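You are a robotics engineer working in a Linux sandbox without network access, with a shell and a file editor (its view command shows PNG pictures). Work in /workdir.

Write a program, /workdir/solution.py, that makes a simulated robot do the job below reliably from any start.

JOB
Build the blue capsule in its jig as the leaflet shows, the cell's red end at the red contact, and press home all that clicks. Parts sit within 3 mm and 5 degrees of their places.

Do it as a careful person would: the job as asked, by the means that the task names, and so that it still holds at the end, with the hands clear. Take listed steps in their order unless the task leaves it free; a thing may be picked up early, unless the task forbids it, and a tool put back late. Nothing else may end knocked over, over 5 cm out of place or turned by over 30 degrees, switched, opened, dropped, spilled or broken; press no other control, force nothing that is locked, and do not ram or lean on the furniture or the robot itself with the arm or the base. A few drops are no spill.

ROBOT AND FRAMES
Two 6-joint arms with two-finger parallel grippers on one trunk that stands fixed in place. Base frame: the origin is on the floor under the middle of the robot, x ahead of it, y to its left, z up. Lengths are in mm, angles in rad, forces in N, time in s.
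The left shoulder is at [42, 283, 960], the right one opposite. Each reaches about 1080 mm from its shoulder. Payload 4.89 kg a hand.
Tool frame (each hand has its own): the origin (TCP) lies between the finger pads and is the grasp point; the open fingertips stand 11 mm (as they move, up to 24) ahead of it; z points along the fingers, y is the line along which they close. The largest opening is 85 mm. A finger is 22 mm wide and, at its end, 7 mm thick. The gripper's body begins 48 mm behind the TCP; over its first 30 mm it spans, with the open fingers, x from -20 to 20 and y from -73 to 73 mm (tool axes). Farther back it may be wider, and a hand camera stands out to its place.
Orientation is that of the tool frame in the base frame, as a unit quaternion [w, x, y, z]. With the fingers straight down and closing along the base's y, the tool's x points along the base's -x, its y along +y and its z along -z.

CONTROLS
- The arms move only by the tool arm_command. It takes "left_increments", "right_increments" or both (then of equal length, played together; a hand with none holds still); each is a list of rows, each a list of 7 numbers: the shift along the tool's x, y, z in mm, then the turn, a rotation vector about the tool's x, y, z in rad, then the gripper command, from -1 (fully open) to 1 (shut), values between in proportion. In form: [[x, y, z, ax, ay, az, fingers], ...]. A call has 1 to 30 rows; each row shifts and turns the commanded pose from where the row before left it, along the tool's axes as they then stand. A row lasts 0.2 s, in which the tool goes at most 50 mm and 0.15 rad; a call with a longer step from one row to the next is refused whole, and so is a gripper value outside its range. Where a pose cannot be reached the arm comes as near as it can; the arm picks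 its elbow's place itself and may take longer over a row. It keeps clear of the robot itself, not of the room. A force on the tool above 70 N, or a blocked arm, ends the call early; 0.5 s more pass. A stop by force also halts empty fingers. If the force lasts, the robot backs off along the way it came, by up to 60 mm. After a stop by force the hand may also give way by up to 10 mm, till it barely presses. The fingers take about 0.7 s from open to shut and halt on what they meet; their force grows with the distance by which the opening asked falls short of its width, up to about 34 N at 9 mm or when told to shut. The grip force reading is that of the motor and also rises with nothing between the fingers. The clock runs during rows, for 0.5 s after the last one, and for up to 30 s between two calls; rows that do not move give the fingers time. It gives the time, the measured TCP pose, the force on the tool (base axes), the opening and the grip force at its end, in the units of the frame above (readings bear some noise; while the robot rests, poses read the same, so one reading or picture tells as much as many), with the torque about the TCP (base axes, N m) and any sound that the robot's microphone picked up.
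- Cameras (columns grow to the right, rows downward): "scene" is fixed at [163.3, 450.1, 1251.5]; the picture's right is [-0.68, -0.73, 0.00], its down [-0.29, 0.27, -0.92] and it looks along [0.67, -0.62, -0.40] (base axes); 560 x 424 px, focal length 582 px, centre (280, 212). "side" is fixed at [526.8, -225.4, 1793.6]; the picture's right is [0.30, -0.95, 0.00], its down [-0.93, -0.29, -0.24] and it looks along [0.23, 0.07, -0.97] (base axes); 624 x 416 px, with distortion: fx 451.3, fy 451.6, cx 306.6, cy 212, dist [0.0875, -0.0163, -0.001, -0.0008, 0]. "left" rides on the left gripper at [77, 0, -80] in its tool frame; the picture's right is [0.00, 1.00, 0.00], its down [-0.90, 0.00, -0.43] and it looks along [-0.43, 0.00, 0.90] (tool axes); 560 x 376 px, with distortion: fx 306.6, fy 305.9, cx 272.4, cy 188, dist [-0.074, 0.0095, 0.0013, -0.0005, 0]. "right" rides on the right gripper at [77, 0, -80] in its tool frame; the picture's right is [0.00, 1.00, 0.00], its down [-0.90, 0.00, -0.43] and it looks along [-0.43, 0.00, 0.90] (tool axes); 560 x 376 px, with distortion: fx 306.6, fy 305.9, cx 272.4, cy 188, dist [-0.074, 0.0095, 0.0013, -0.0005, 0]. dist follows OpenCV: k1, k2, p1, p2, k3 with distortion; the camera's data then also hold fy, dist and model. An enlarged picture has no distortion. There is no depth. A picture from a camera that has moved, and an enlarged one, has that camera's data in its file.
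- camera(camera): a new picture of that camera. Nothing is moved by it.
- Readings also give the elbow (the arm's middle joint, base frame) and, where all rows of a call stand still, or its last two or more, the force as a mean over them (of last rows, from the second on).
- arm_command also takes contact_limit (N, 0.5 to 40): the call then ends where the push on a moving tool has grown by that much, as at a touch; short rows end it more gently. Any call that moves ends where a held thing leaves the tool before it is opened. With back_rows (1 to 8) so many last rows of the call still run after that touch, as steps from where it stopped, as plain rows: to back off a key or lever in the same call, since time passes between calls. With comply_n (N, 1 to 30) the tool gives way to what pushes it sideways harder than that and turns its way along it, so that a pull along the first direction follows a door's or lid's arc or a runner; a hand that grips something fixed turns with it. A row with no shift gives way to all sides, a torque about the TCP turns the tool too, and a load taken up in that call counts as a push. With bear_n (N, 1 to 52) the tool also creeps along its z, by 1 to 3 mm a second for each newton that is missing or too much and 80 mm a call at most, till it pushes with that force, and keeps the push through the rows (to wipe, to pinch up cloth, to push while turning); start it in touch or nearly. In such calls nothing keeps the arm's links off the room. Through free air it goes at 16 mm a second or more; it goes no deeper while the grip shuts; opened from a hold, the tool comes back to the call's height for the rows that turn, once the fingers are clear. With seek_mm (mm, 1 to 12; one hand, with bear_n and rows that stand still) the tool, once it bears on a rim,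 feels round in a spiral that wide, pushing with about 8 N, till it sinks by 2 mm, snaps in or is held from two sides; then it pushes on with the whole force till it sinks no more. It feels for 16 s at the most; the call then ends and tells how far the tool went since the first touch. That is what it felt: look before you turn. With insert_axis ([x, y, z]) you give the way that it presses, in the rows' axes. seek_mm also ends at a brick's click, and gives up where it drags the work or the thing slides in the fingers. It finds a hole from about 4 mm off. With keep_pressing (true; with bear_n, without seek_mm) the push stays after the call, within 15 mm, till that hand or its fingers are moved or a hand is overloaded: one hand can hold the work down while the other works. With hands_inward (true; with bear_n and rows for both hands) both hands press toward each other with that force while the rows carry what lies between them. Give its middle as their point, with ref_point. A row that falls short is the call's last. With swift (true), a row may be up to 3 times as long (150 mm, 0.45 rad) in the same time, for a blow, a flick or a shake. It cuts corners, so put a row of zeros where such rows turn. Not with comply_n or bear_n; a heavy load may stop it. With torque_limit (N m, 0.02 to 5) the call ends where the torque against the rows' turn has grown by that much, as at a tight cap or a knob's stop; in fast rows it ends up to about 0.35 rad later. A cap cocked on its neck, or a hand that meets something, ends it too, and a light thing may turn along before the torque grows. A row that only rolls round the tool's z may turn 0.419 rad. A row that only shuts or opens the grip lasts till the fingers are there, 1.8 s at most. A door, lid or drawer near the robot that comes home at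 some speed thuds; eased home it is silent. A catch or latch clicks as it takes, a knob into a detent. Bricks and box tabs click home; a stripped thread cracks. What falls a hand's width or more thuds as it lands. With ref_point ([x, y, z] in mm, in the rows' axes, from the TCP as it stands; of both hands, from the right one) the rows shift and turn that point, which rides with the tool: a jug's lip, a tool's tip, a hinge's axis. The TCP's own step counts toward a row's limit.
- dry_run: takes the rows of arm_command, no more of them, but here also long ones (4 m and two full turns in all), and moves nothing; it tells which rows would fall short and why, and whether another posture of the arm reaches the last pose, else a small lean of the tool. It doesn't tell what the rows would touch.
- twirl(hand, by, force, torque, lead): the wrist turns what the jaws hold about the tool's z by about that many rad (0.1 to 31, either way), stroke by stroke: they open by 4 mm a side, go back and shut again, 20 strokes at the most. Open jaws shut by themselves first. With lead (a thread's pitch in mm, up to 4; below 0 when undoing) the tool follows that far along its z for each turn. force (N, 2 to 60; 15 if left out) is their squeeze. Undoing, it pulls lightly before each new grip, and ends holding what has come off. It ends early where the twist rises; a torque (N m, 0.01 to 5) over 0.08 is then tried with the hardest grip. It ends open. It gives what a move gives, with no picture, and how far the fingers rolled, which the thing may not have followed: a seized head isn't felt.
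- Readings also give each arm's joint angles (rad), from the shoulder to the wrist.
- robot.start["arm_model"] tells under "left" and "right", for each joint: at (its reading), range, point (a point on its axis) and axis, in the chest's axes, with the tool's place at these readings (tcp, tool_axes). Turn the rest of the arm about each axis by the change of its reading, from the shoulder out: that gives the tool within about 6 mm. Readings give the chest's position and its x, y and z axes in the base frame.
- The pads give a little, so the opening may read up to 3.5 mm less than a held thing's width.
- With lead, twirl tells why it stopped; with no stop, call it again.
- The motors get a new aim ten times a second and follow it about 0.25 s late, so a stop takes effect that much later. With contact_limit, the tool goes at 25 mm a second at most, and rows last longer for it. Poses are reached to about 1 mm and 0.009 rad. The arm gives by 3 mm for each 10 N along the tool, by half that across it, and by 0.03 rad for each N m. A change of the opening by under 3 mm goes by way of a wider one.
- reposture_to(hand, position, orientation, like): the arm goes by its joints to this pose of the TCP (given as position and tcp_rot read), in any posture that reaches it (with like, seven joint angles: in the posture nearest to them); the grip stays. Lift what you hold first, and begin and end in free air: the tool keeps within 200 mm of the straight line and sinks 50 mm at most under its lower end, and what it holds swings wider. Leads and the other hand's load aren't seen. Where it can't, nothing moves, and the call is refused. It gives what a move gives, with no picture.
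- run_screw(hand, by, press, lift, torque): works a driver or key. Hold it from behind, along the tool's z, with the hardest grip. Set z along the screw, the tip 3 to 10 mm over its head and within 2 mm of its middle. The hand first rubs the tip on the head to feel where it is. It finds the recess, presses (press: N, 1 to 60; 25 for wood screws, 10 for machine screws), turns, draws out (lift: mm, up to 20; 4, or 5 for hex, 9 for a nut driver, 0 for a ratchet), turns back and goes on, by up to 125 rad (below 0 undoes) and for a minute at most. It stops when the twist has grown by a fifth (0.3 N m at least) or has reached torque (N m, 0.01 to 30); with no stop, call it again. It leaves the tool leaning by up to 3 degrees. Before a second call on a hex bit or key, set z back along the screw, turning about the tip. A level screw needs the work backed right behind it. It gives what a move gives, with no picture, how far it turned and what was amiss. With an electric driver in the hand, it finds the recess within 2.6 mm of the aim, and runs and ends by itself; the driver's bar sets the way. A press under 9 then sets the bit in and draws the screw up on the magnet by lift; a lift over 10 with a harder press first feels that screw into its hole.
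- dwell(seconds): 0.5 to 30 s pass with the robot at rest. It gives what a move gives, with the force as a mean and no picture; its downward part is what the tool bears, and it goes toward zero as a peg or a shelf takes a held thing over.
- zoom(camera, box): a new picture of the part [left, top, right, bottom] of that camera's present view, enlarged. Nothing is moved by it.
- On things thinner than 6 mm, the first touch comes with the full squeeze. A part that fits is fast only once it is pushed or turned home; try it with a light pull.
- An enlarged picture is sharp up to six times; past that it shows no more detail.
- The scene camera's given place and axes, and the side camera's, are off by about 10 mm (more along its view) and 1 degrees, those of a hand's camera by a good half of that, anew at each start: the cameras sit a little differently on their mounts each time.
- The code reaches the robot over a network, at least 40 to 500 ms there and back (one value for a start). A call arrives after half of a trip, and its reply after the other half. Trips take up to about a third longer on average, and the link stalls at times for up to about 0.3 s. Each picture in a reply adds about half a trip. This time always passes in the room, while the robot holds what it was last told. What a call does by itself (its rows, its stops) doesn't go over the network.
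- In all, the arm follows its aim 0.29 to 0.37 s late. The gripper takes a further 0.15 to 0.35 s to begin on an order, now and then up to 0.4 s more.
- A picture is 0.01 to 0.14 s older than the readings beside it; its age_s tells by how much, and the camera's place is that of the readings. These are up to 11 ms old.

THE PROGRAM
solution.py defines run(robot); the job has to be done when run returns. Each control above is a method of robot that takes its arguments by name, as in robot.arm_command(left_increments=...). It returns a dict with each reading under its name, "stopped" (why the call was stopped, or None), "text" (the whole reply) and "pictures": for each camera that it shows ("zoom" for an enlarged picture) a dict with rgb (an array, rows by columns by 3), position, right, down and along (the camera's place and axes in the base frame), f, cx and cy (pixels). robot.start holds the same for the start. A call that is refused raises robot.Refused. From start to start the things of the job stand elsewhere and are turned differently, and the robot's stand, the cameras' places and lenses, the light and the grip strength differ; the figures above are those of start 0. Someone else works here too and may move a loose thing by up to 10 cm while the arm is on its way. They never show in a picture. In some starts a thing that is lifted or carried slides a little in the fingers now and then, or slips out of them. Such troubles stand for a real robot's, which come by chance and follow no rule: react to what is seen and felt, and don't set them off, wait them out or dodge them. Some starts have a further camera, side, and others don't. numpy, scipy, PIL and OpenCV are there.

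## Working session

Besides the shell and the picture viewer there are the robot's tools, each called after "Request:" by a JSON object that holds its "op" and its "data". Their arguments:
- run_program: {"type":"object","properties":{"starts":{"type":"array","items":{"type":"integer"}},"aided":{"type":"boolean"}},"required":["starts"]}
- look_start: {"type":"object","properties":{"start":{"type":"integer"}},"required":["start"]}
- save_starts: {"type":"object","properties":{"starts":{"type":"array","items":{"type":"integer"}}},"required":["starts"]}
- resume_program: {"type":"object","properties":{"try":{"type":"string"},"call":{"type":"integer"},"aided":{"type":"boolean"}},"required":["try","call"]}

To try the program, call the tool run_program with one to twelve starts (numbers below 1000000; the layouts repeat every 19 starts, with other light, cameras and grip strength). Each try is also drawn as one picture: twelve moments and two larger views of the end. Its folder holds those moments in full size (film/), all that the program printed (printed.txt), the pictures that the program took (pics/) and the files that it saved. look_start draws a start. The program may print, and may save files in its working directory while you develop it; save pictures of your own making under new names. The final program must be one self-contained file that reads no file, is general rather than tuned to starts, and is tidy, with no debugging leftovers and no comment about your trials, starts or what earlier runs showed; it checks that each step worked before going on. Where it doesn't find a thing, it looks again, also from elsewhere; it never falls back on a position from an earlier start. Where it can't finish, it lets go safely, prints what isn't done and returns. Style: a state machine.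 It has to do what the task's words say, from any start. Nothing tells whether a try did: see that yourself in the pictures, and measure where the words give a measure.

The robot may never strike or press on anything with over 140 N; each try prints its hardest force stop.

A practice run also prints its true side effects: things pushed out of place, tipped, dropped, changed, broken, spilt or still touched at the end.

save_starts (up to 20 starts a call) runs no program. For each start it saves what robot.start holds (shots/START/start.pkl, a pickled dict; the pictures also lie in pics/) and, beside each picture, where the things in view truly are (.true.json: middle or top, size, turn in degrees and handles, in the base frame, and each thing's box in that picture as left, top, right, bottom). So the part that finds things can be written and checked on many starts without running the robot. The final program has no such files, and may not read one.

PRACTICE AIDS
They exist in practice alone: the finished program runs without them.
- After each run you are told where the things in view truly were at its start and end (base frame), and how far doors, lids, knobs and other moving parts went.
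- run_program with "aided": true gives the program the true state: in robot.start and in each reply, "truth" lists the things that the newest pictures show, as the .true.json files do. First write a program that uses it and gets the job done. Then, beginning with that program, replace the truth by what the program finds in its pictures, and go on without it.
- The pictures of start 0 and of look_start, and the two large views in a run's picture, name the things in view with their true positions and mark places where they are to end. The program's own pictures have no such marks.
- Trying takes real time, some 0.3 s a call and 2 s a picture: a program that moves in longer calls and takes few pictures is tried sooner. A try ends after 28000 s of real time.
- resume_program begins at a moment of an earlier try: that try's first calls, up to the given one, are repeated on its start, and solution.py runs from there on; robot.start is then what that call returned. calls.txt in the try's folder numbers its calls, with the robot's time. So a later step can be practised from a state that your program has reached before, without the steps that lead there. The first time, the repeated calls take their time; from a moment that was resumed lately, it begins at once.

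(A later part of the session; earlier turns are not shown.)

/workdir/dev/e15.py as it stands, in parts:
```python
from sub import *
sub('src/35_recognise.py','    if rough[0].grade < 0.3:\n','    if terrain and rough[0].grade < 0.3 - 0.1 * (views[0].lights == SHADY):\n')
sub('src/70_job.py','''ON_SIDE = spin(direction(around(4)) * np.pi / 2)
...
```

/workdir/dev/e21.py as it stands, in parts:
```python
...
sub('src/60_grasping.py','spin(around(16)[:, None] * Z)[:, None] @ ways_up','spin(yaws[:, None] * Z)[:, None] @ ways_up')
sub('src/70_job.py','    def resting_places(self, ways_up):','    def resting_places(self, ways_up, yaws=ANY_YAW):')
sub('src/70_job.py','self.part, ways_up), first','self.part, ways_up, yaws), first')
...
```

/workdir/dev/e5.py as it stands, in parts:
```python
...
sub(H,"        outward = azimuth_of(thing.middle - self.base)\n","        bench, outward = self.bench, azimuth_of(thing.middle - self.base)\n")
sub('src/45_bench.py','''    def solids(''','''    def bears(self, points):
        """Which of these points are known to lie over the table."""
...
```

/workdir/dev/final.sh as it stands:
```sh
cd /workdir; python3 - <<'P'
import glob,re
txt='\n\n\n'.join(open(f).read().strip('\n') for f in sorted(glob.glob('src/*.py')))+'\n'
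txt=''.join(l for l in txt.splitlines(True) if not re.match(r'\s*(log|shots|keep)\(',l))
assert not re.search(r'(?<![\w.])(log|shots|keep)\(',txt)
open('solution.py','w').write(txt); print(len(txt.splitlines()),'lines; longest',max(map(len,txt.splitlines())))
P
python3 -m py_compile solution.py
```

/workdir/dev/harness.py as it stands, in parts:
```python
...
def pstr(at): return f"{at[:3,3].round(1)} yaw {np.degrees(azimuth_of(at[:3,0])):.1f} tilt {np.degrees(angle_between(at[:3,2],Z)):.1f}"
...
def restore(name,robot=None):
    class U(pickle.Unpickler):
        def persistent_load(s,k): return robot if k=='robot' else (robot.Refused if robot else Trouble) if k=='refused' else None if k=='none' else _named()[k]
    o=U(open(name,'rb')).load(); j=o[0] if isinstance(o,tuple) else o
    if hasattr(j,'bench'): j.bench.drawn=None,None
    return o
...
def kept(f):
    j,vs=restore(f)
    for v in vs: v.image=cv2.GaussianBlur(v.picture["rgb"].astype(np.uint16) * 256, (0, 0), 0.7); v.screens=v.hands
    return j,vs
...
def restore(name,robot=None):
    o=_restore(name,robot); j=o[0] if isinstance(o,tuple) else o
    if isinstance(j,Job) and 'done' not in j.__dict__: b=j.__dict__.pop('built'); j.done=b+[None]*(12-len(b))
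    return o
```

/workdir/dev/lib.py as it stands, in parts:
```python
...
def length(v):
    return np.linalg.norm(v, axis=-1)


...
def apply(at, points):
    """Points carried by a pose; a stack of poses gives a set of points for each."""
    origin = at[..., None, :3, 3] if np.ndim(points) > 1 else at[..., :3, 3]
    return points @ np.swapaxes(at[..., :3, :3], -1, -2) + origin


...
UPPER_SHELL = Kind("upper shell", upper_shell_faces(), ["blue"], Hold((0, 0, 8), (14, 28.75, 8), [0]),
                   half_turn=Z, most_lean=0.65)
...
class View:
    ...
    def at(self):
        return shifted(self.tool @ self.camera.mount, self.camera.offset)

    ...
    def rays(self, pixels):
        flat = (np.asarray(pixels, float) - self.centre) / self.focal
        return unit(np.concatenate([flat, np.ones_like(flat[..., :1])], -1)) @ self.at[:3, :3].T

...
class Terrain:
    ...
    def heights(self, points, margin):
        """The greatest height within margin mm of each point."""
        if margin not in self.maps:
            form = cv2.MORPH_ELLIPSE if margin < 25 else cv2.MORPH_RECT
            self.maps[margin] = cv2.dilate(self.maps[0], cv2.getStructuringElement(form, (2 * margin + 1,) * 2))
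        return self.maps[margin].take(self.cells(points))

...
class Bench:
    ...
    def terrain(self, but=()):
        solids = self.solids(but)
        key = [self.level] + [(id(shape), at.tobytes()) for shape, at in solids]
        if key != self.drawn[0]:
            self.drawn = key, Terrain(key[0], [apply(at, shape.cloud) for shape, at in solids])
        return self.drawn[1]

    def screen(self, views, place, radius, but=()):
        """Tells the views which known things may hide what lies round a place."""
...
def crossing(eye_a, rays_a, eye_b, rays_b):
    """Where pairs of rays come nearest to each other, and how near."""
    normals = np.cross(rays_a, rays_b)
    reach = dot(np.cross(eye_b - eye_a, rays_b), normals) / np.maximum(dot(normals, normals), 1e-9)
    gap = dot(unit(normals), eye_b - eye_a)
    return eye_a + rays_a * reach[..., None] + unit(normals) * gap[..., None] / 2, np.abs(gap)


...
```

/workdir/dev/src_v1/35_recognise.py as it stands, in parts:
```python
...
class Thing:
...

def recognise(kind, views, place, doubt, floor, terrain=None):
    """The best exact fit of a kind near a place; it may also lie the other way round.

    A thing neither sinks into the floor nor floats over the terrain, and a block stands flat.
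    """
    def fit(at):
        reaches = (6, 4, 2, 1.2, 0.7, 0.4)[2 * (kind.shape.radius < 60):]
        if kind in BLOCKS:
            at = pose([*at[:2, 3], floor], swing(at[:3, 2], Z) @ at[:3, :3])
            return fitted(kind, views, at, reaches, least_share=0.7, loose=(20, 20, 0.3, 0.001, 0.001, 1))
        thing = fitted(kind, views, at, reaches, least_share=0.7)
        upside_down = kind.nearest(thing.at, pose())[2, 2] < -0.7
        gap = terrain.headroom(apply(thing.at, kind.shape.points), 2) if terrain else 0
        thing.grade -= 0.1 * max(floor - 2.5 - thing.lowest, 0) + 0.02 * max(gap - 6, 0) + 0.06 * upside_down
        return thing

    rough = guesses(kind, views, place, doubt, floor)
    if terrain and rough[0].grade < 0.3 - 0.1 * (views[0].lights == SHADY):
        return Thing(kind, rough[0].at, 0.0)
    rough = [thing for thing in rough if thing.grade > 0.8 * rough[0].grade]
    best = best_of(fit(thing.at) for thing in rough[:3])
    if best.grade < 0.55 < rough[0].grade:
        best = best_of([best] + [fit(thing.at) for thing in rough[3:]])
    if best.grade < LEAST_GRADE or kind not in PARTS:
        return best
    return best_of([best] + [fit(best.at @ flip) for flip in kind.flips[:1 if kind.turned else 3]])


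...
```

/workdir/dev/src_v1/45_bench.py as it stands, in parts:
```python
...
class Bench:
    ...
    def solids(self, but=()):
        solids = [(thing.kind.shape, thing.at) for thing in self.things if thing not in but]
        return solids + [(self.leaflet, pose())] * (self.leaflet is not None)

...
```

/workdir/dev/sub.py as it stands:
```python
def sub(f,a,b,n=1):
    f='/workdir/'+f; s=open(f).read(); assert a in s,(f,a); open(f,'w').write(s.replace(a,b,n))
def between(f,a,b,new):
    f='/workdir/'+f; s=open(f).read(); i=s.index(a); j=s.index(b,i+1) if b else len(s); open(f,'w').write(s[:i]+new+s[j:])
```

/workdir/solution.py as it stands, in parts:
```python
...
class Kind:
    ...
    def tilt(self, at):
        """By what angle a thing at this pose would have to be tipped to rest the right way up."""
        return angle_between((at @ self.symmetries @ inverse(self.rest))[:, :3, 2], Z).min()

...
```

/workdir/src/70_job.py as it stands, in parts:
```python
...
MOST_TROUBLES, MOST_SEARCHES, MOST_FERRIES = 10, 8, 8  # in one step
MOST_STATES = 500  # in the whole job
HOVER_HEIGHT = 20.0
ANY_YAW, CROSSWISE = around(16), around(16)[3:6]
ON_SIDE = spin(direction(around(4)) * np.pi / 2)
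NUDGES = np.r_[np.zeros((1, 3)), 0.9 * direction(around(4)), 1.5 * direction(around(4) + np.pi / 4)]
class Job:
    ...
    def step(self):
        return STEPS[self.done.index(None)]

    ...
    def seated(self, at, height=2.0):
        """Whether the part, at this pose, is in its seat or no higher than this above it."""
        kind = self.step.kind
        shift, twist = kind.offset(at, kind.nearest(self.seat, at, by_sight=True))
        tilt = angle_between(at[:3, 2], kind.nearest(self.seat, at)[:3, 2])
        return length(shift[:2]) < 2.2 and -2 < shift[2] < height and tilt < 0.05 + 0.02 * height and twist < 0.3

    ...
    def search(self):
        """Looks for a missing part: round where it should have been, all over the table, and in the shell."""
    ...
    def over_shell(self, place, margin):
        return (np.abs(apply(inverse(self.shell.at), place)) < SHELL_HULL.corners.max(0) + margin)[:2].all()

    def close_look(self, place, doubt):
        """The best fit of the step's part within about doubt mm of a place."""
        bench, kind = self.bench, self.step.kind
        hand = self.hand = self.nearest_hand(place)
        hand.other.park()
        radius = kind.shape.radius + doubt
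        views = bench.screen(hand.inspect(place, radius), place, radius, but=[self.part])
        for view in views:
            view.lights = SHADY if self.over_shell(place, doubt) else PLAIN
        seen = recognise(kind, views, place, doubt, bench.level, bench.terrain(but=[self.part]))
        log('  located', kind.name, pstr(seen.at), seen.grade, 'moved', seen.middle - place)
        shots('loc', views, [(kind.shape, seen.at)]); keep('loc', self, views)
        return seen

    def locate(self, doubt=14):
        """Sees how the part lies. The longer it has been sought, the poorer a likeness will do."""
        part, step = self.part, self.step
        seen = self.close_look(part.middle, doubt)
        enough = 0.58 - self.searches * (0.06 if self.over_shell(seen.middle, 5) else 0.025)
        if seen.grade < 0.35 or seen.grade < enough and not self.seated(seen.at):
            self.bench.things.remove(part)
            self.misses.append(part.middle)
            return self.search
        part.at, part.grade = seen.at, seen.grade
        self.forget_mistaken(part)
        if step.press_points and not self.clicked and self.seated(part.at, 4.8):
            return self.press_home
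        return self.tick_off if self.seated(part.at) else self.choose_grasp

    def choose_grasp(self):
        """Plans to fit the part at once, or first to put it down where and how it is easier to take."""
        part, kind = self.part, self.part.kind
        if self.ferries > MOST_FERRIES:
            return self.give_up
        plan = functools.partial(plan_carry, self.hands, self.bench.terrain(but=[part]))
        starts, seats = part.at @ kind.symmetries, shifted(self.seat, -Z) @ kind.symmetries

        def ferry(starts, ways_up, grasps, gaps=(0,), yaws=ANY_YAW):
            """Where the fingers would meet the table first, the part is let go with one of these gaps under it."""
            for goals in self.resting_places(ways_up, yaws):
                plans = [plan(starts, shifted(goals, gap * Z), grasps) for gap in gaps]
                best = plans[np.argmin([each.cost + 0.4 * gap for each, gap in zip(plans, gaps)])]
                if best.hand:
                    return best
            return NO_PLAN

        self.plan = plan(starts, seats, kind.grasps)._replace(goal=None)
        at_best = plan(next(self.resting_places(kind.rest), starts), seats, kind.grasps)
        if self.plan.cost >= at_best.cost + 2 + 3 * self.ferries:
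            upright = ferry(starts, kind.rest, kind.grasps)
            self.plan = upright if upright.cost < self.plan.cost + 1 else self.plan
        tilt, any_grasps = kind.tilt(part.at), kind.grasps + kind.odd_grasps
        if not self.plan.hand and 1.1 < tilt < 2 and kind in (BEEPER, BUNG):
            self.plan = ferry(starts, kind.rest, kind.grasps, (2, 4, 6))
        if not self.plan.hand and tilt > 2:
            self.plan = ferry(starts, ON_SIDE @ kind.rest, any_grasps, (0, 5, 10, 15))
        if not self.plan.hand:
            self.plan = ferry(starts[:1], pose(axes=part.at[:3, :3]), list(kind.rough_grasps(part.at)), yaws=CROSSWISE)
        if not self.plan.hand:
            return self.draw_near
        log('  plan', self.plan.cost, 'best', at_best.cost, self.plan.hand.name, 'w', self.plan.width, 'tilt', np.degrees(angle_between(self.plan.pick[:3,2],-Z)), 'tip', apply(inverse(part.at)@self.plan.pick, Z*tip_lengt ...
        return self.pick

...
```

```bash
cd /workdir/dev; export OMP_NUM_THREADS=1; cat > e22.py <<'P'
from sub import *
sub('src/35_recognise.py','''def recognise(kind, views, place, doubt, floor, terrain=None):
    """The best exact fit of a kind near a place; it may also lie the other way round.

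    A thing neither sinks into the floor nor floats over the terrain, and a block stands flat.
    """''','''def recognise(kind, views, place, doubt, floor, terrain=None, flaw=lambda thing: 0):
    """The best exact fit of a kind near a place; it may also lie the other way round.

    A thing neither sinks into the floor nor floats over the terrain, and a block stands flat.
    The flaw is what else tells against a fit.
    """''')
sub('src/35_recognise.py','''+ 0.06 * upside_down
''','''+ 0.06 * upside_down
        thing.grade -= flaw(thing)
''')
sub('src/70_job.py','''    def close_look(self''','''    def sunk_share(self, thing):
        """How much of the upper shell, or of what goes into it, would lie where the capsule has no room for it."""
        closing = UPPER_SHELL in (self.step.kind, self.step.base)
        if not closing or not self.over_shell(thing.middle, 0) or self.seated(thing.at, UNPRESSED_HEIGHT):
            return 0
        points = apply(thing.at, thing.kind.shape.probes)
        return np.mean(points[:, 2] < self.bench.terrain(but=[self.part]).heights(points, 0) - 2)

    def close_look(self''')
sub('src/70_job.py','bench.level, bench.terrain(but=[self.part]))','bench.level, bench.terrain(but=[self.part]), self.sunk_share)')
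sub('src/70_job.py','self.seated(part.at, 4.8)','self.seated(part.at, UNPRESSED_HEIGHT)')
sub('src/70_job.py','HOVER_HEIGHT = 20.0\n','HOVER_HEIGHT = 20.0\nUNPRESSED_HEIGHT = 4.8  # how high above its seat a part may stand that only lacks its click\n')
P
python e22.py; cd ..; bash dev/build.sh dev/harness.py dev/drops.py; cat > dev/t39.py <<'P'
# close looks at the closing parts, with and without the sunk penalty
from dt import *
for f in sorted(glob.glob('runs/03[45]_start*/k*_loc.pkl')):
    j,_=restore(f)
    if len(j.built)<8: continue
    j,vs=kept(f); kind=j.step.kind
    place=crossing(vs[0].eye,vs[0].at[:3,2],vs[1].eye,vs[1].at[:3,2])[0]
    if not j.over_shell(place,30): continue
    b=j.bench; b.screen(vs,place,kind.shape.radius+35,but=[j.part])
    a=recognise(kind,vs,place,35,b.level,b.terrain(but=[j.part])); c=recognise(kind,vs,place,35,b.level,b.terrain(but=[j.part]),j.sunk_share)
    print(f[5:-8],kind.name,pstr(a.at),round(a.grade,2),'sunk %.2f'%j.sunk_share(a),'' if np.allclose(a.at,c.at) else '=> '+pstr(c.at),round(c.grade,2),flush=True)
P
timeout 550 python dev/t39.py
```

```text
034_start184/k0766 upper shell [ 850.73 -194.73  773.91] yaw 94.88 tilt 15.44 0.92 sunk 0.00  0.92
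034_start185/k0881 push pin [746.9  -34.48 740.04] yaw -5.56 tilt 0.56 0.74 sunk 0.00  0.74
034_start185/k0897 push pin [805.54  30.29 769.06] yaw -96.93 tilt 76.86 0.0 sunk 0.00  0.0
034_start185/k1051 push pin [767.08 -70.06 747.62] yaw 90.49 tilt 90.03 0.0 sunk 0.00  0.0
034_start188/k0652 push pin [ 772.64 -330.65  789.19] yaw 31.09 tilt 106.06 -0.23 sunk 0.00  -0.23
034_start190/k0606 push pin [ 790.46 -256.88  805.  ] yaw 154.48 tilt 107.31 -0.52 sunk 0.00  -0.52
034_start190/k0622 push pin [ 782.66 -273.63  745.13] yaw -113.06 tilt 91.78 0.0 sunk 0.00  0.0
035_start194/k0741 push pin [804.98 -26.4  781.67] yaw -90.81 tilt 126.62 -0.06 sunk 0.00  -0.06
035_start194/k0823 push pin [ 840.69 -152.59  759.02] yaw -67.25 tilt 129.35 0.0 sunk 0.00  0.0
035_start194/k0889 rubber bung [ 779.74 -127.83  761.77] yaw 46.59 tilt 19.64 0.0 sunk 0.66  0.0
035_start195/k0840 push pin [ 908.81 -316.29  753.87] yaw 8.90 tilt 74.25 0.42 sunk 0.00  0.42
035_start195/k1006 rubber bung [ 942.07 -173.74  770.34] yaw 85.08 tilt 81.01 0.0 sunk 0.65  0.0
035_start196/k0629 upper shell [ 806.82 -243.86  754.69] yaw -89.62 tilt 1.87 0.0 sunk 0.46  0.0
035_start196/k0641 upper shell [ 867.23 -318.51  754.89] yaw 48.32 tilt 5.62 0.0 sunk 0.00  0.0
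035_start196/k0653 upper shell [ 849.44 -295.43  749.54] yaw 24.50 tilt 4.66 0.0 sunk 0.00  0.0
035_start196/k0665 upper shell [ 853.73 -283.05  762.75] yaw 15.41 tilt 12.27 0.0 sunk 0.00  0.0
035_start196/k0702 upper shell [ 754.18 -260.05  795.56] yaw 151.11 tilt 159.34 0.75 sunk 0.00  0.75
035_start196/k0764 upper shell [ 756.03 -272.7   762.53] yaw 140.69 tilt 12.68 0.44 sunk 0.00  0.44
035_start196/k0770 upper shell [ 772.66 -264.59  756.92] yaw 154.15 tilt 6.48 0.41 sunk 0.00  0.41
035_start196/k0776 upper shell [ 763.93 -262.45  754.72] yaw -27.40 tilt 3.77 0.37 sunk 0.00  0.37
035_start197/k0451 upper shell [ 812.16 -188.16  763.65] yaw -123.49 tilt 6.45 0.59 sunk 0.03  0.56
035_start197/k0524 upper shell [812.57 -69.9  776.6 ] yaw -57.97 tilt 4.42 0.0 sunk 0.02  0.0
035_start197/k0530 upper shell [ 808.87 -186.83  766.62] yaw 55.92 tilt 32.50 0.73 sunk 0.00  0.73
035_start197/k0536 upper shell [ 808.98 -186.88  766.99] yaw -124.09 tilt 32.60 0.85 sunk 0.00  0.85
035_start197/k0542 upper shell [ 810.97 -187.59  763.9 ] yaw 55.84 tilt 10.17 0.62 sunk 0.01  0.61
035_start197/k0618 push pin [826.85  38.38 805.08] yaw 0.08 tilt 94.06 0.0 sunk 0.00  0.0
035_start197/k0746 rubber bung [ 842.2  -121.68  781.99] yaw 86.10 tilt 80.64 0.0 sunk 0.71  0.0
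035_start198/k0771 upper shell [ 916.8  -267.33  743.32] yaw -113.52 tilt 8.65 0.98 sunk 0.00  0.98
035_start198/k0891 rubber bung [ 823.05 -210.96  774.76] yaw 0.45 tilt 84.78 0.0 sunk 0.00  0.0
035_start200/k0640 upper shell [ 897.96 -169.14  739.75] yaw -95.21 tilt 1.05 0.98 sunk 0.00  0.98
035_start200/k0748 push pin [ 771.93 -180.99  755.78] yaw 151.17 tilt 122.70 0.0 sunk 0.00  0.0
035_start200/k0851 rubber bung [ 744.13 -107.49  762.38] yaw -123.96 tilt 124.74 0.0 sunk 0.00  0.0
035_start201/k0631 push pin [ 808.77 -151.23  744.78] yaw 20.42 tilt 17.15 0.34 sunk 0.00  0.34
```

```bash
cd /workdir; export OMP_NUM_THREADS=1; sed -i 's/place=crossing.*/place=crossing(vs[0].eye,vs[0].rays(np.array(vs[0].size)\/2),vs[1].eye,vs[1].rays(np.array(vs[1].size)\/2))[0]; place=j.part.middle if length(place-j.part.middle)<25 else place/' dev/t39.py; timeout 550 python dev/t39.py; sed -n 150,340p src/30_vision.py
```

```text
034_start184/k0766 upper shell [ 850.74 -194.73  773.91] yaw 94.88 tilt 15.44 0.92 sunk 0.00  0.92
034_start184/k0823 push pin [ 792.42 -265.15  746.9 ] yaw -1.90 tilt 89.56 0.76 sunk 0.00  0.76
034_start185/k0881 push pin [746.84 -34.5  740.03] yaw 38.89 tilt 0.55 0.78 sunk 0.00  0.78
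034_start185/k0897 push pin [806.15  35.81 835.83] yaw 12.85 tilt 44.36 0.0 sunk 0.00  0.0
034_start185/k1051 push pin [750.73 -35.41 746.74] yaw 0.56 tilt 6.16 0.0 sunk 0.00  0.0
034_start188/k0652 push pin [ 772.79 -303.55  797.11] yaw -14.28 tilt 141.76 -0.28 sunk 0.00  -0.28
034_start190/k0606 push pin [ 787.96 -256.33  806.76] yaw 164.60 tilt 118.38 -0.51 sunk 0.00  -0.51
034_start190/k0622 push pin [ 755.99 -255.4   754.61] yaw -76.20 tilt 89.77 0.88 sunk 0.00  0.88
035_start194/k0741 push pin [863.53 -71.09 751.08] yaw -8.90 tilt 121.81 -0.17 sunk 0.00  -0.17
035_start194/k0823 push pin [ 805.33 -121.94  807.13] yaw -6.54 tilt 89.78 0.73 sunk 0.00  0.73
035_start194/k0889 rubber bung [ 810.   -152.52  748.3 ] yaw -71.93 tilt 92.76 0.0 sunk 1.00  0.0
035_start195/k0840 push pin [ 919.15 -301.61  763.34] yaw 75.76 tilt 76.64 0.35 sunk 0.00  0.35
035_start195/k1006 rubber bung [ 911.76 -166.88  794.68] yaw -10.07 tilt 0.69 0.73 sunk 0.15 => [ 911.71 -167.01  814.88] yaw -9.07 tilt 179.76 0.69
035_start196/k0629 upper shell [ 807.24 -245.13  754.7 ] yaw -90.05 tilt 5.62 0.65 sunk 0.41  0.24
035_start196/k0641 upper shell [ 807.03 -245.28  754.14] yaw 90.10 tilt 5.46 0.7 sunk 0.47 => [ 805.79 -245.37  755.65] yaw -90.22 tilt 9.88 0.23
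035_start196/k0653 upper shell [ 807.41 -245.35  753.49] yaw -90.06 tilt 4.43 0.69 sunk 0.45  0.24
035_start196/k0665 upper shell [ 806.43 -247.19  754.99] yaw 91.26 tilt 5.03 0.0 sunk 0.38  0.0
035_start196/k0702 upper shell [ 754.16 -260.03  795.58] yaw 151.10 tilt 159.34 0.75 sunk 0.00  0.75
035_start196/k0758 upper shell [ 841.79 -219.56  747.13] yaw -92.17 tilt 6.94 0.0 sunk 0.00  0.0
035_start196/k0764 upper shell [ 765.2  -270.1   773.54] yaw -34.00 tilt 16.93 0.46 sunk 0.00  0.46
035_start196/k0770 upper shell [ 770.44 -259.24  755.34] yaw -25.28 tilt 10.64 0.39 sunk 0.00  0.39
035_start196/k0776 upper shell [ 754.6  -273.02  757.04] yaw 140.97 tilt 9.24 0.37 sunk 0.00  0.37
035_start197/k0451 upper shell [808.62 -95.95 774.16] yaw 90.00 tilt 179.83 0.49 sunk 0.77 => [811.26 -93.69 763.09] yaw 91.49 tilt 13.64 0.16
035_start197/k0524 upper shell [808.79 -96.29 774.51] yaw 90.07 tilt 179.89 0.58 sunk 0.66 => [808.47 -96.19 756.37] yaw -89.83 tilt 2.51 0.14
035_start197/k0530 upper shell [ 808.66 -186.78  767.99] yaw -124.11 tilt 37.37 0.98 sunk 0.00  0.98
035_start197/k0536 upper shell [ 808.96 -186.89  767.1 ] yaw 55.93 tilt 33.02 0.85 sunk 0.00  0.85
035_start197/k0542 upper shell [ 810.71 -187.44  764.11] yaw 55.82 tilt 11.67 0.61 sunk 0.01  0.61
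035_start197/k0618 push pin [785.82  64.63 754.26] yaw -10.14 tilt 71.34 0.18 sunk 0.00  0.18
035_start197/k0746 rubber bung [ 810.76 -126.41  794.64] yaw -46.62 tilt 0.32 0.79 sunk 0.16 => [ 810.69 -126.46  814.78] yaw -47.93 tilt 179.84 0.72
035_start198/k0771 upper shell [ 916.8  -267.33  743.32] yaw -113.52 tilt 8.65 0.98 sunk 0.00  0.98
035_start198/k0891 rubber bung [ 844.33 -202.74  743.61] yaw 58.97 tilt 57.72 0.0 sunk 0.00  0.0
035_start200/k0640 upper shell [ 897.96 -169.14  739.75] yaw -95.21 tilt 1.05 0.98 sunk 0.00  0.98
035_start200/k0748 push pin [ 808.2  -174.73  749.31] yaw -79.59 tilt 73.53 0.19 sunk 0.00  0.19
035_start200/k0851 rubber bung [ 743.8  -106.05  768.83] yaw -2.74 tilt 14.65 0.0 sunk 0.00  0.0
035_start201/k0631 push pin [ 819.94 -158.42  759.32] yaw -65.63 tilt 70.59 0.23 sunk 0.00  0.23
        for side, fits in enumerate(view.fits(colours, *self.paints.T[..., None])):
            rim = (self.paints[:, side] != PAINT["any"]) & ~self.shown[:, 1 - side]
            score *= (0.1 + 0.9 * fits[beside[side]]) * (1 - 0.3 * fits[beside[1 - side]] * rim[:, None])
        best = np.argmax(score * np.exp(-(steps[3:-3] / self.reach) ** 2), 1)
        row = np.arange(len(best))
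        before, here, after = before[row, best], here[row, best], after[row, best]
        self.offset = steps[3:-3][best] + np.clip(
            (after - before) / np.maximum(4 * here - 2 * before - 2 * after, 1e-6), -0.5, 0.5)
        self.found = pixels + self.offset[:, None] * self.across
        self.score = score[row, best]

    def equations(self, at, pivot):
        """Misses in pixels, their weights, and their slopes by the pose and by the camera."""
        view, camera = self.view, self.view.at
        points = apply(at, self.points)
        seen = apply(inverse(camera), points)
        flat = view.focal * seen[:, :2] / seen[:, 2:]
        miss = dot(flat + view.centre - self.found, self.across)
        slope = np.c_[self.across * view.focal, -dot(flat, self.across)] / seen[:, 2:]
        outer = slope @ camera[:3, :3].T
        weight = self.weight * self.score / (1 + ((miss + self.across @ self.slip) / (0.35 * self.reach)) ** 2)
        return (miss, weight, np.c_[outer, np.cross(points - pivot, outer)],
                np.c_[-slope, -np.cross(seen, slope)])

    def support(self):
        """The share of the edges that the picture bears out."""
        near = np.abs(self.offset) < max(1.2, 0.35 * self.per_mm)
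        return np.average(near * np.minimum(self.score / 0.2, 1), weights=self.weight)


def nudged(at, step, pivot):
    return pose(pivot + step[:3], turn(step[3:6])) @ pose(-pivot) @ at


def traces_of(shape, views, at, most=320):
    traces = [Trace(shape, view, at, most) for view in views]
    return [trace for trace in traces if len(trace.index) >= 8]


def refine(shape, views, at, reaches=(3, 2, 1.2, 0.7, 0.4), loose=(20, 20, 20, 1, 1, 1), cameras=(),
           least_share=0.0):
    """Fits a pose, and the errors of these cameras, to the pictures' edges.

    loose tells how far the pose may be off. Gives the pose and the share of edges found,
    which counts less where the views together show less than least_share of the outline.
    """
    first, traces = at, []
    for number, reach in enumerate(reaches):
        if number % 2 == 0 and (number + 1 < len(reaches) or not traces):
            traces = traces_of(shape, views, at, 600 if cameras else 320)
        if not traces:
            return at, 0.0
        for trace in traces:
            trace.match(at, reach)
        for _ in range(3):
            pivot = apply(at, shape.middle)
            gone = [pivot - apply(first, shape.middle), rotvec(at[:3, :3] @ first[:3, :3].T)]
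            spread = [loose]
            for camera in cameras:
                gone += [camera.error[:3, 3], rotvec(camera.error[:3, :3])]
                spread.append([5, 5, 10, 0.01, 0.01, 0.01])
            normal = np.diag(1 / np.concatenate(spread) ** 2)
            pull, slips = normal @ np.concatenate(gone), []
            for trace in traces:
                miss, weight, by_pose, by_camera = trace.equations(at, pivot)
                slopes = np.hstack([by_pose] + [by_camera * (camera is trace.view.camera) for camera in cameras])
                terms = np.c_[slopes, miss, trace.across]
                sums = terms.T @ (terms * weight[:, None]) / trace.reach ** 2
                slips.append(np.linalg.solve(sums[-2:, -2:] + np.eye(2) / (VIEW_SLIP * trace.view.focal) ** 2,
                                             sums[-2:, :-2]))
                sums = sums[:-2, :-2] - sums[:-2, -2:] @ slips[-1]
                normal += sums[:-1, :-1]
                pull += sums[:-1, -1]
            step = -np.linalg.solve(normal, pull)
            for trace, slip in zip(traces, slips):
                trace.slip = -slip @ np.r_[step, 1]
            at = nudged(at, step, pivot)
            for camera, own in zip(cameras, step[6:].reshape(-1, 6)):
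                camera.error = camera.error @ pose(own[:3], turn(own[3:6]))
    for trace in traces:
        trace.match(at, 0.5)
    shares = np.array([trace.share for trace in traces])
    return at, float(shares @ [trace.support() for trace in traces] / max(shares.sum(), least_share))


def anchor(view, shape, at):
    """Shifts a view so that a thing whose pose is known lies where it should. Gives its support."""
    trace = Trace(shape, view, at, 1500)
    if len(trace.index) < 25:
        return 0.0
    for reach in (1.5, 1.0, 0.6, 0.4):
        trace.match(at, reach)
        for _ in range(3):
            miss, weight, _, _ = trace.equations(at, at[:3, 3])
            weighted = trace.across.T * weight
            trace.slip = -np.linalg.solve(weighted @ trace.across + 0.3 * np.eye(2), weighted @ miss)
    trace.match(at, 0.5)
    if trace.support() > 0.4:
        view.centre = view.centre + trace.slip
    return trace.support()


def colour_fit(kind, views, at):
    """The share of a thing's visible surface that has the right colour.

    In the open it is less where the telltale paint is lacking. In shade, paints take on the hues around them.
    """
    shape, (fits, counts) = kind.shape, np.zeros((2, len(PAINT)))
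    for view in views:
        index = shape.surface_from(apply(inverse(at), view.eye), 200)
        index = index[view.shows(apply(at, shape.points[index]))]
        if len(index):
            colours, paints = view.colours(view.pixels(apply(at, shape.points[index]))[None])[0], shape.paints[index]
            fits += np.bincount(paints, view.fits(colours, paints)[0], len(PAINT))
            counts += np.bincount(paints, minlength=len(PAINT))
    share, telltale = fits.sum() / (counts.sum() + 1), PAINT[kind.paints[0]]
    if any(view.lights == SHADY for view in views):
        return np.sqrt(share)
    return min(share, 0.3 + fits[telltale] / counts[telltale]) if counts[telltale] > 0.03 * counts.sum() else share / 2


# --------------------------------------------------------------------------- searching

class Patch:
    """What a view shows round one place, as coarse maps of edges and paints to score poses by."""

    SIZE = 128
    BLURS = (4.0, 2.2, 1.2)

    def __init__(self, view, place, half_span):
        self.at = pose(view.eye, axes_from(view.at[:3, 1], place - view.eye))
        self.focal = np.float32(length(place - view.eye) * self.SIZE / 2 / half_span)
        rows, columns = (np.indices((2 * self.SIZE,) * 2) + 0.5 - self.SIZE) / (2 * self.focal)
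        rays = np.stack([columns, rows, np.ones_like(rows)], -1)
        points = apply(self.at, rays * length(place - view.eye))
        colours = cv2.resize(view.colours(view.pixels(points)), (self.SIZE,) * 2, interpolation=cv2.INTER_AREA)
        clear = view.shows(points[4::8, 4::8].reshape(-1, 3)).reshape(self.SIZE // 4, -1)
        clear = np.kron(clear, np.ones((4, 4), np.float32))
        self.paints = np.stack(view.fits(colours, *PAINT.values())) * clear + 0.5 * (1 - clear)
        field = self.edge_field(view.tones(colours)) * clear[..., None]
        self.edges = [cv2.GaussianBlur(field, (0, 0), blur) * 2.5 * blur for blur in self.BLURS]

    @staticmethod
    def edge_field(tones):
        """Thin edges as vectors of twice their angle, so that both senses count alike."""
        smooth = cv2.GaussianBlur(tones * np.float32([1, 1.5, 1.5]), (0, 0), 0.7)
        across, down = (cv2.Scharr(smooth, cv2.CV_32F, *order) / 32 for order in ((1, 0), (0, 1)))
        field = np.stack([dot(across, across) - dot(down, down), 2 * dot(across, down)], -1)
        nearby = cv2.GaussianBlur(length(field), (0, 0), 2.0) * 5.5
        return field / (nearby + 0.025 ** 2)[..., None]

    def scores(self, shape, poses, level):
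        """For each pose, how well its edges and how well its paints fit."""
        seen = (inverse(self.at) @ poses).astype(np.float32)
        sight = -np.einsum("nij,ni->nj", seen[:, :3, :3], apply(seen, shape.middle))
        points, tangents, weights, paints = (array[np.argmax(sight @ SIGHT_LINES.T, 1)]
                                             for array in shape.sketches)
        points = seen[:, :3, :3] @ points + seen[:, :3, 3:]
        pixels = np.clip(points[:, :2] / points[:, 2:] * self.focal + self.SIZE // 2, 0, self.SIZE - 1)
        columns, rows = pixels.astype(np.int32).transpose(1, 0, 2)
        cells, count = rows * self.SIZE + columns, weights.shape[1]
        x, y = (seen[:, :2, :3] @ tangents).transpose(1, 0, 2)
        field = self.edges[level].reshape(-1, 2).take(cells[:, :count], 0)
        edges = (field[..., 0] * (y * y - x * x) - field[..., 1] * 2 * x * y) / (x * x + y * y + 1e-4)
        return (dot(np.clip(edges, 0, 1), weights),
                self.paints.take(paints * self.SIZE ** 2 + cells[:, count:]).mean(1))


def search(shape, patches, turns, place, doubt, floor, keep):
    """Likely poses of a shape within about doubt mm of a place, best first, with their scores.

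    A pose for each of the turns climbs by random trials; the worse half drops out each round.
    """
    random = np.random.default_rng(0)
    turns = np.resize(turns, (max(len(turns), 96), 3, 3))
    middles, budget = np.tile(place, (len(turns), 1)), max(4 * len(turns), 1200)
    hull = thinned(shape.corners, 40) - shape.middle
    for level, share in ((0, 1), (0, 0.5), (0, 0.3), (1, 0.2), (1, 0.12), (1, 0.08), (2, 0.05), (2, 0.03)):
        steps = random.normal(size=(2, len(turns), max(budget // len(turns), 4), 3))
        steps[:, :, 0] = 0
        tilt = min(0.6 * np.sqrt(share), 0.25) * min(1, 12 / shape.radius) * (share < 1)
        new_middles = (middles[:, None] + steps[0] * share * doubt * 0.6).reshape(-1, 3)
        new_turns = (turn(steps[1] * tilt) @ turns[:, None]).reshape(-1, 3, 3)
        poses = pose(new_middles - new_turns @ shape.middle, new_turns)
        edges, paints = np.mean([patch.scores(shape, poses, level) for patch in patches], 0)
        sunk = np.maximum(floor - 2 - new_middles[:, 2] - (new_turns[:, 2] @ hull.T).min(1), 0)
        scores = ((0.1 + edges) * paints / (1 + sunk / 10)).reshape(len(turns), -1)
        best = np.arange(len(turns)) * scores.shape[1] + scores.argmax(1)
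        best = best[np.argsort(-scores.max(1))[:len(turns) if share == 1 else max(len(turns) // 2, keep)]]
        middles, turns = new_middles[best], new_turns[best]
    return poses[best], scores.ravel()[best]
```

```bash
cd /workdir/dev; export OMP_NUM_THREADS=1; cat > e23.py <<'P'
from sub import *
between('src/70_job.py','    def sunk_share','    def close_look','''    def sunk_share(self, thing):
        """How much of the upper shell, or of what goes into it, would lie where there is no room for it."""
        if UPPER_SHELL not in (self.step.kind, self.step.base) or self.seated(thing.at, UNPRESSED_HEIGHT):
            return 0
        points = apply(thing.at, thing.kind.shape.probes)
        return np.mean(points[:, 2] < self.bench.terrain(but=[self.part, self.bench.leaflet]).heights(points, 0) - 2)

''')
sub('src/45_bench.py','(self.leaflet is not None)','(self.leaflet not in (None, *but))')
P
python e23.py; cd ..; bash dev/build.sh dev/harness.py dev/drops.py; cat > dev/t39.py <<'P'
# close looks at the closing parts, with and without the sunk penalty
from dt import *
n=0
for f in sorted(glob.glob('runs/03[245]_start*/k*_loc.pkl'))[int(sys.argv[1])::2]:
    j,_=restore(f)
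    if len(j.built)<8: continue
    j,vs=kept(f); kind=j.step.kind
    place=crossing(vs[0].eye,vs[0].rays(np.array(vs[0].size)/2),vs[1].eye,vs[1].rays(np.array(vs[1].size)/2))[0]; place=j.part.middle if length(place-j.part.middle)<25 else place
    b=j.bench; b.screen(vs,place,kind.shape.radius+35,but=[j.part]); n+=1
    a=recognise(kind,vs,place,20,b.level,b.terrain(but=[j.part]))
    if j.sunk_share(a)<.01 or a.grade<.3: continue
    c=recognise(kind,vs,place,20,b.level,b.terrain(but=[j.part]),j.sunk_share)
    print(f[5:-8],kind.name,pstr(a.at),round(a.grade,2),'sunk %.2f'%j.sunk_share(a),'' if np.allclose(a.at,c.at) else '=> '+pstr(c.at),round(c.grade,2),flush=True)
print(n)
P
timeout 560 python dev/t39.py 0 > /tmp/a.txt 2>&1 & timeout 560 python dev/t39.py 1 > /tmp/b.txt 2>&1; wait; cat /tmp/a.txt /tmp/b.txt
```

```text
032_start156/k0397 push pin [878.25 202.67 744.59] yaw 38.19 tilt 3.18 0.81 sunk 0.07  0.74
035_start196/k0629 upper shell [ 807.21 -245.13  754.72] yaw -90.04 tilt 5.89 0.65 sunk 0.41  0.24
035_start196/k0653 upper shell [ 807.57 -244.92  773.64] yaw 89.94 tilt 179.89 0.63 sunk 0.70 => [ 806.78 -245.43  754.  ] yaw 90.66 tilt 4.15 0.16
035_start197/k0524 upper shell [808.03 -66.64 756.4 ] yaw -89.95 tilt 4.49 0.39 sunk 0.25 => [808.02 -60.49 756.43] yaw 90.08 tilt 4.50 0.14
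035_start197/k0746 rubber bung [ 810.76 -126.41  794.65] yaw -46.69 tilt 0.34 0.78 sunk 0.16 => [ 810.69 -126.46  814.78] yaw -48.04 tilt 179.83 0.72
035_start198/k0911 rubber bung [ 793.06 -311.29  752.2 ] yaw 27.41 tilt 0.52 0.92 sunk 0.16 => [ 793.03 -311.42  772.32] yaw 158.34 tilt 179.83 0.89
106
035_start194/k0723 push pin [878.31 202.69 744.82] yaw 6.92 tilt 2.65 0.83 sunk 0.01  0.82
035_start195/k1006 rubber bung [ 911.72 -166.9   794.69] yaw -84.10 tilt 0.49 0.73 sunk 0.14 => [ 911.72 -167.    814.89] yaw -83.07 tilt 179.71 0.71
035_start196/k0641 upper shell [ 805.94 -245.53  755.45] yaw -90.04 tilt 9.76 0.64 sunk 0.43 => [ 805.82 -245.92  755.7 ] yaw 90.20 tilt 9.51 0.19
035_start196/k0665 upper shell [ 807.49 -245.02  773.81] yaw 89.93 tilt 179.97 0.66 sunk 0.69 => [ 807.35 -245.45  753.66] yaw 89.94 tilt 4.33 0.19
035_start196/k0764 upper shell [ 768.26 -277.99  769.16] yaw -39.15 tilt 12.92 0.41 sunk 0.01  0.4
035_start196/k0776 upper shell [ 766.03 -257.93  757.36] yaw 157.11 tilt 11.00 0.32 sunk 0.08 => [ 770.23 -270.77  776.22] yaw -36.38 tilt 14.91 0.32
035_start197/k0451 upper shell [808.62 -95.96 774.16] yaw 90.00 tilt 179.85 0.5 sunk 0.76 => [811.27 -96.52 760.28] yaw -87.84 tilt 7.86 0.22
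035_start197/k0530 upper shell [808.54 -97.03 756.9 ] yaw 90.33 tilt 0.87 0.53 sunk 0.39 => [ 809.58 -113.03  758.47] yaw -88.58 tilt 2.23 0.19
104
```

```bash
cd /workdir/dev; cat > e24.py <<'P'
from sub import *
sub('src/70_job.py','''        if self.ferries > MOST_FERRIES:
            return self.give_up
        plan =''','''        tilt = kind.tilt(part.at)
        if self.ferries > MOST_FERRIES or kind is UPPER_SHELL and tilt > 2:  # it won't stand on its side to be turned over
            return self.give_up
        plan =''')
sub('src/70_job.py','''        tilt, any_grasps = kind.tilt(part.at), kind.grasps + kind.odd_grasps
''','')
sub('src/70_job.py','kind.rest, any_grasps,','kind.rest, kind.grasps + kind.odd_grasps,')
P
python e24.py; cd ..; bash dev/final.sh; awk 'length>120{print FILENAME": "FNR": "$0}' solution.py; python3 - <<'P'
import ast,collections,re
src=open('/workdir/solution.py').read(); t=ast.parse(src)
words=collections.Counter(n.id for n in ast.walk(t) if isinstance(n,ast.Name) and isinstance(n.ctx,ast.Load))+collections.Counter(n.attr for n in ast.walk(t) if isinstance(n,ast.Attribute) and isinstance(n.ctx,ast.Load))
for n in ast.walk(t):
    if isinstance(n,(ast.FunctionDef,ast.ClassDef)) and not words[n.name] and not n.name.startswith('__'): print('unused def',n.name)
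    if isinstance(n,ast.Attribute) and isinstance(n.ctx,ast.Store) and not words[n.attr]: print('unused attr',n.attr)
    if isinstance(n,(ast.Import,ast.ImportFrom)):
        for a in n.names:
            if not words[a.asname or a.name]: print('unused import',a.name)
    if isinstance(n,ast.FunctionDef):
        loads={x.id for x in ast.walk(n) if isinstance(x,ast.Name) and isinstance(x.ctx,ast.Load)}
        for x in {x.id for x in ast.walk(n) if isinstance(x,ast.Name) and isinstance(x.ctx,ast.Store)}|{a.arg for a in n.args.args}:
            if x not in loads and x not in('_','self'): print('unused local',n.name,x)
for n in t.body:
    if isinstance(n,ast.Assign):
        for x in ast.walk(n.targets[0]):
            if isinstance(x,ast.Name) and not words[x.id]: print('unused const',x.id)
print([l for l in src.splitlines() if re.search(r'\bwhile\b|itertools.count',l)])
P
sed -n 1,40p solution.py
```

```text
2388 lines; longest 123
solution.py: 578: SENSOR = Kind("sensor", sensor_faces(), ["brass", "gloss black"], Hold((0, 0, 17), (10.95, 10.95, 16), [0]), turned=True)
solution.py: 1676:     costs = np.where(spare > 8, 0.03 * np.maximum(65 - spare, 0) + 0.005 * np.maximum(far - 840, 0) + far / 2000, np.inf)
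solution.py: 2105:         if self.ferries > MOST_FERRIES or kind is UPPER_SHELL and tilt > 2:  # it won't stand on its side to be turned over
solution.py: 2322:         seen = fitted(part.kind, self.bench.screen(views, part.middle, radius, but=[part]), part.at, (3, 2, 1.2, 0.7, 0.4))
unused def wrap
['        for count in itertools.count(max(1, int(np.ceil(length(shift) / step)))):', '    while True:', '    while np.isfinite(costs.min()):', '    while state:']
"""Builds the blue capsule in its jig, step by step as the leaflet shows.

Every thing is known by a small solid model, which is fitted to the edges and colours in
the pictures of the hand cameras. Lengths are in mm, poses are 4 x 4 matrices.
"""
import collections
import contextlib
import functools
import itertools
import re

import cv2
import numpy as np
from scipy import ndimage
from scipy.spatial import cKDTree
from scipy.spatial.transform import Rotation

# ---------------------------------------------------------------------------- geometry

X, Y, Z = np.eye(3)


def unit(v):
    v = np.asarray(v, float)
    return v / np.maximum(np.linalg.norm(v, axis=-1, keepdims=True), 1e-9)


def length(v):
    return np.linalg.norm(v, axis=-1)


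def dot(a, b):
    return np.einsum("...i,...i->...", a, b)


def wrap(angle):
    return (angle + np.pi) % (2 * np.pi) - np.pi


def turn(vector):
```

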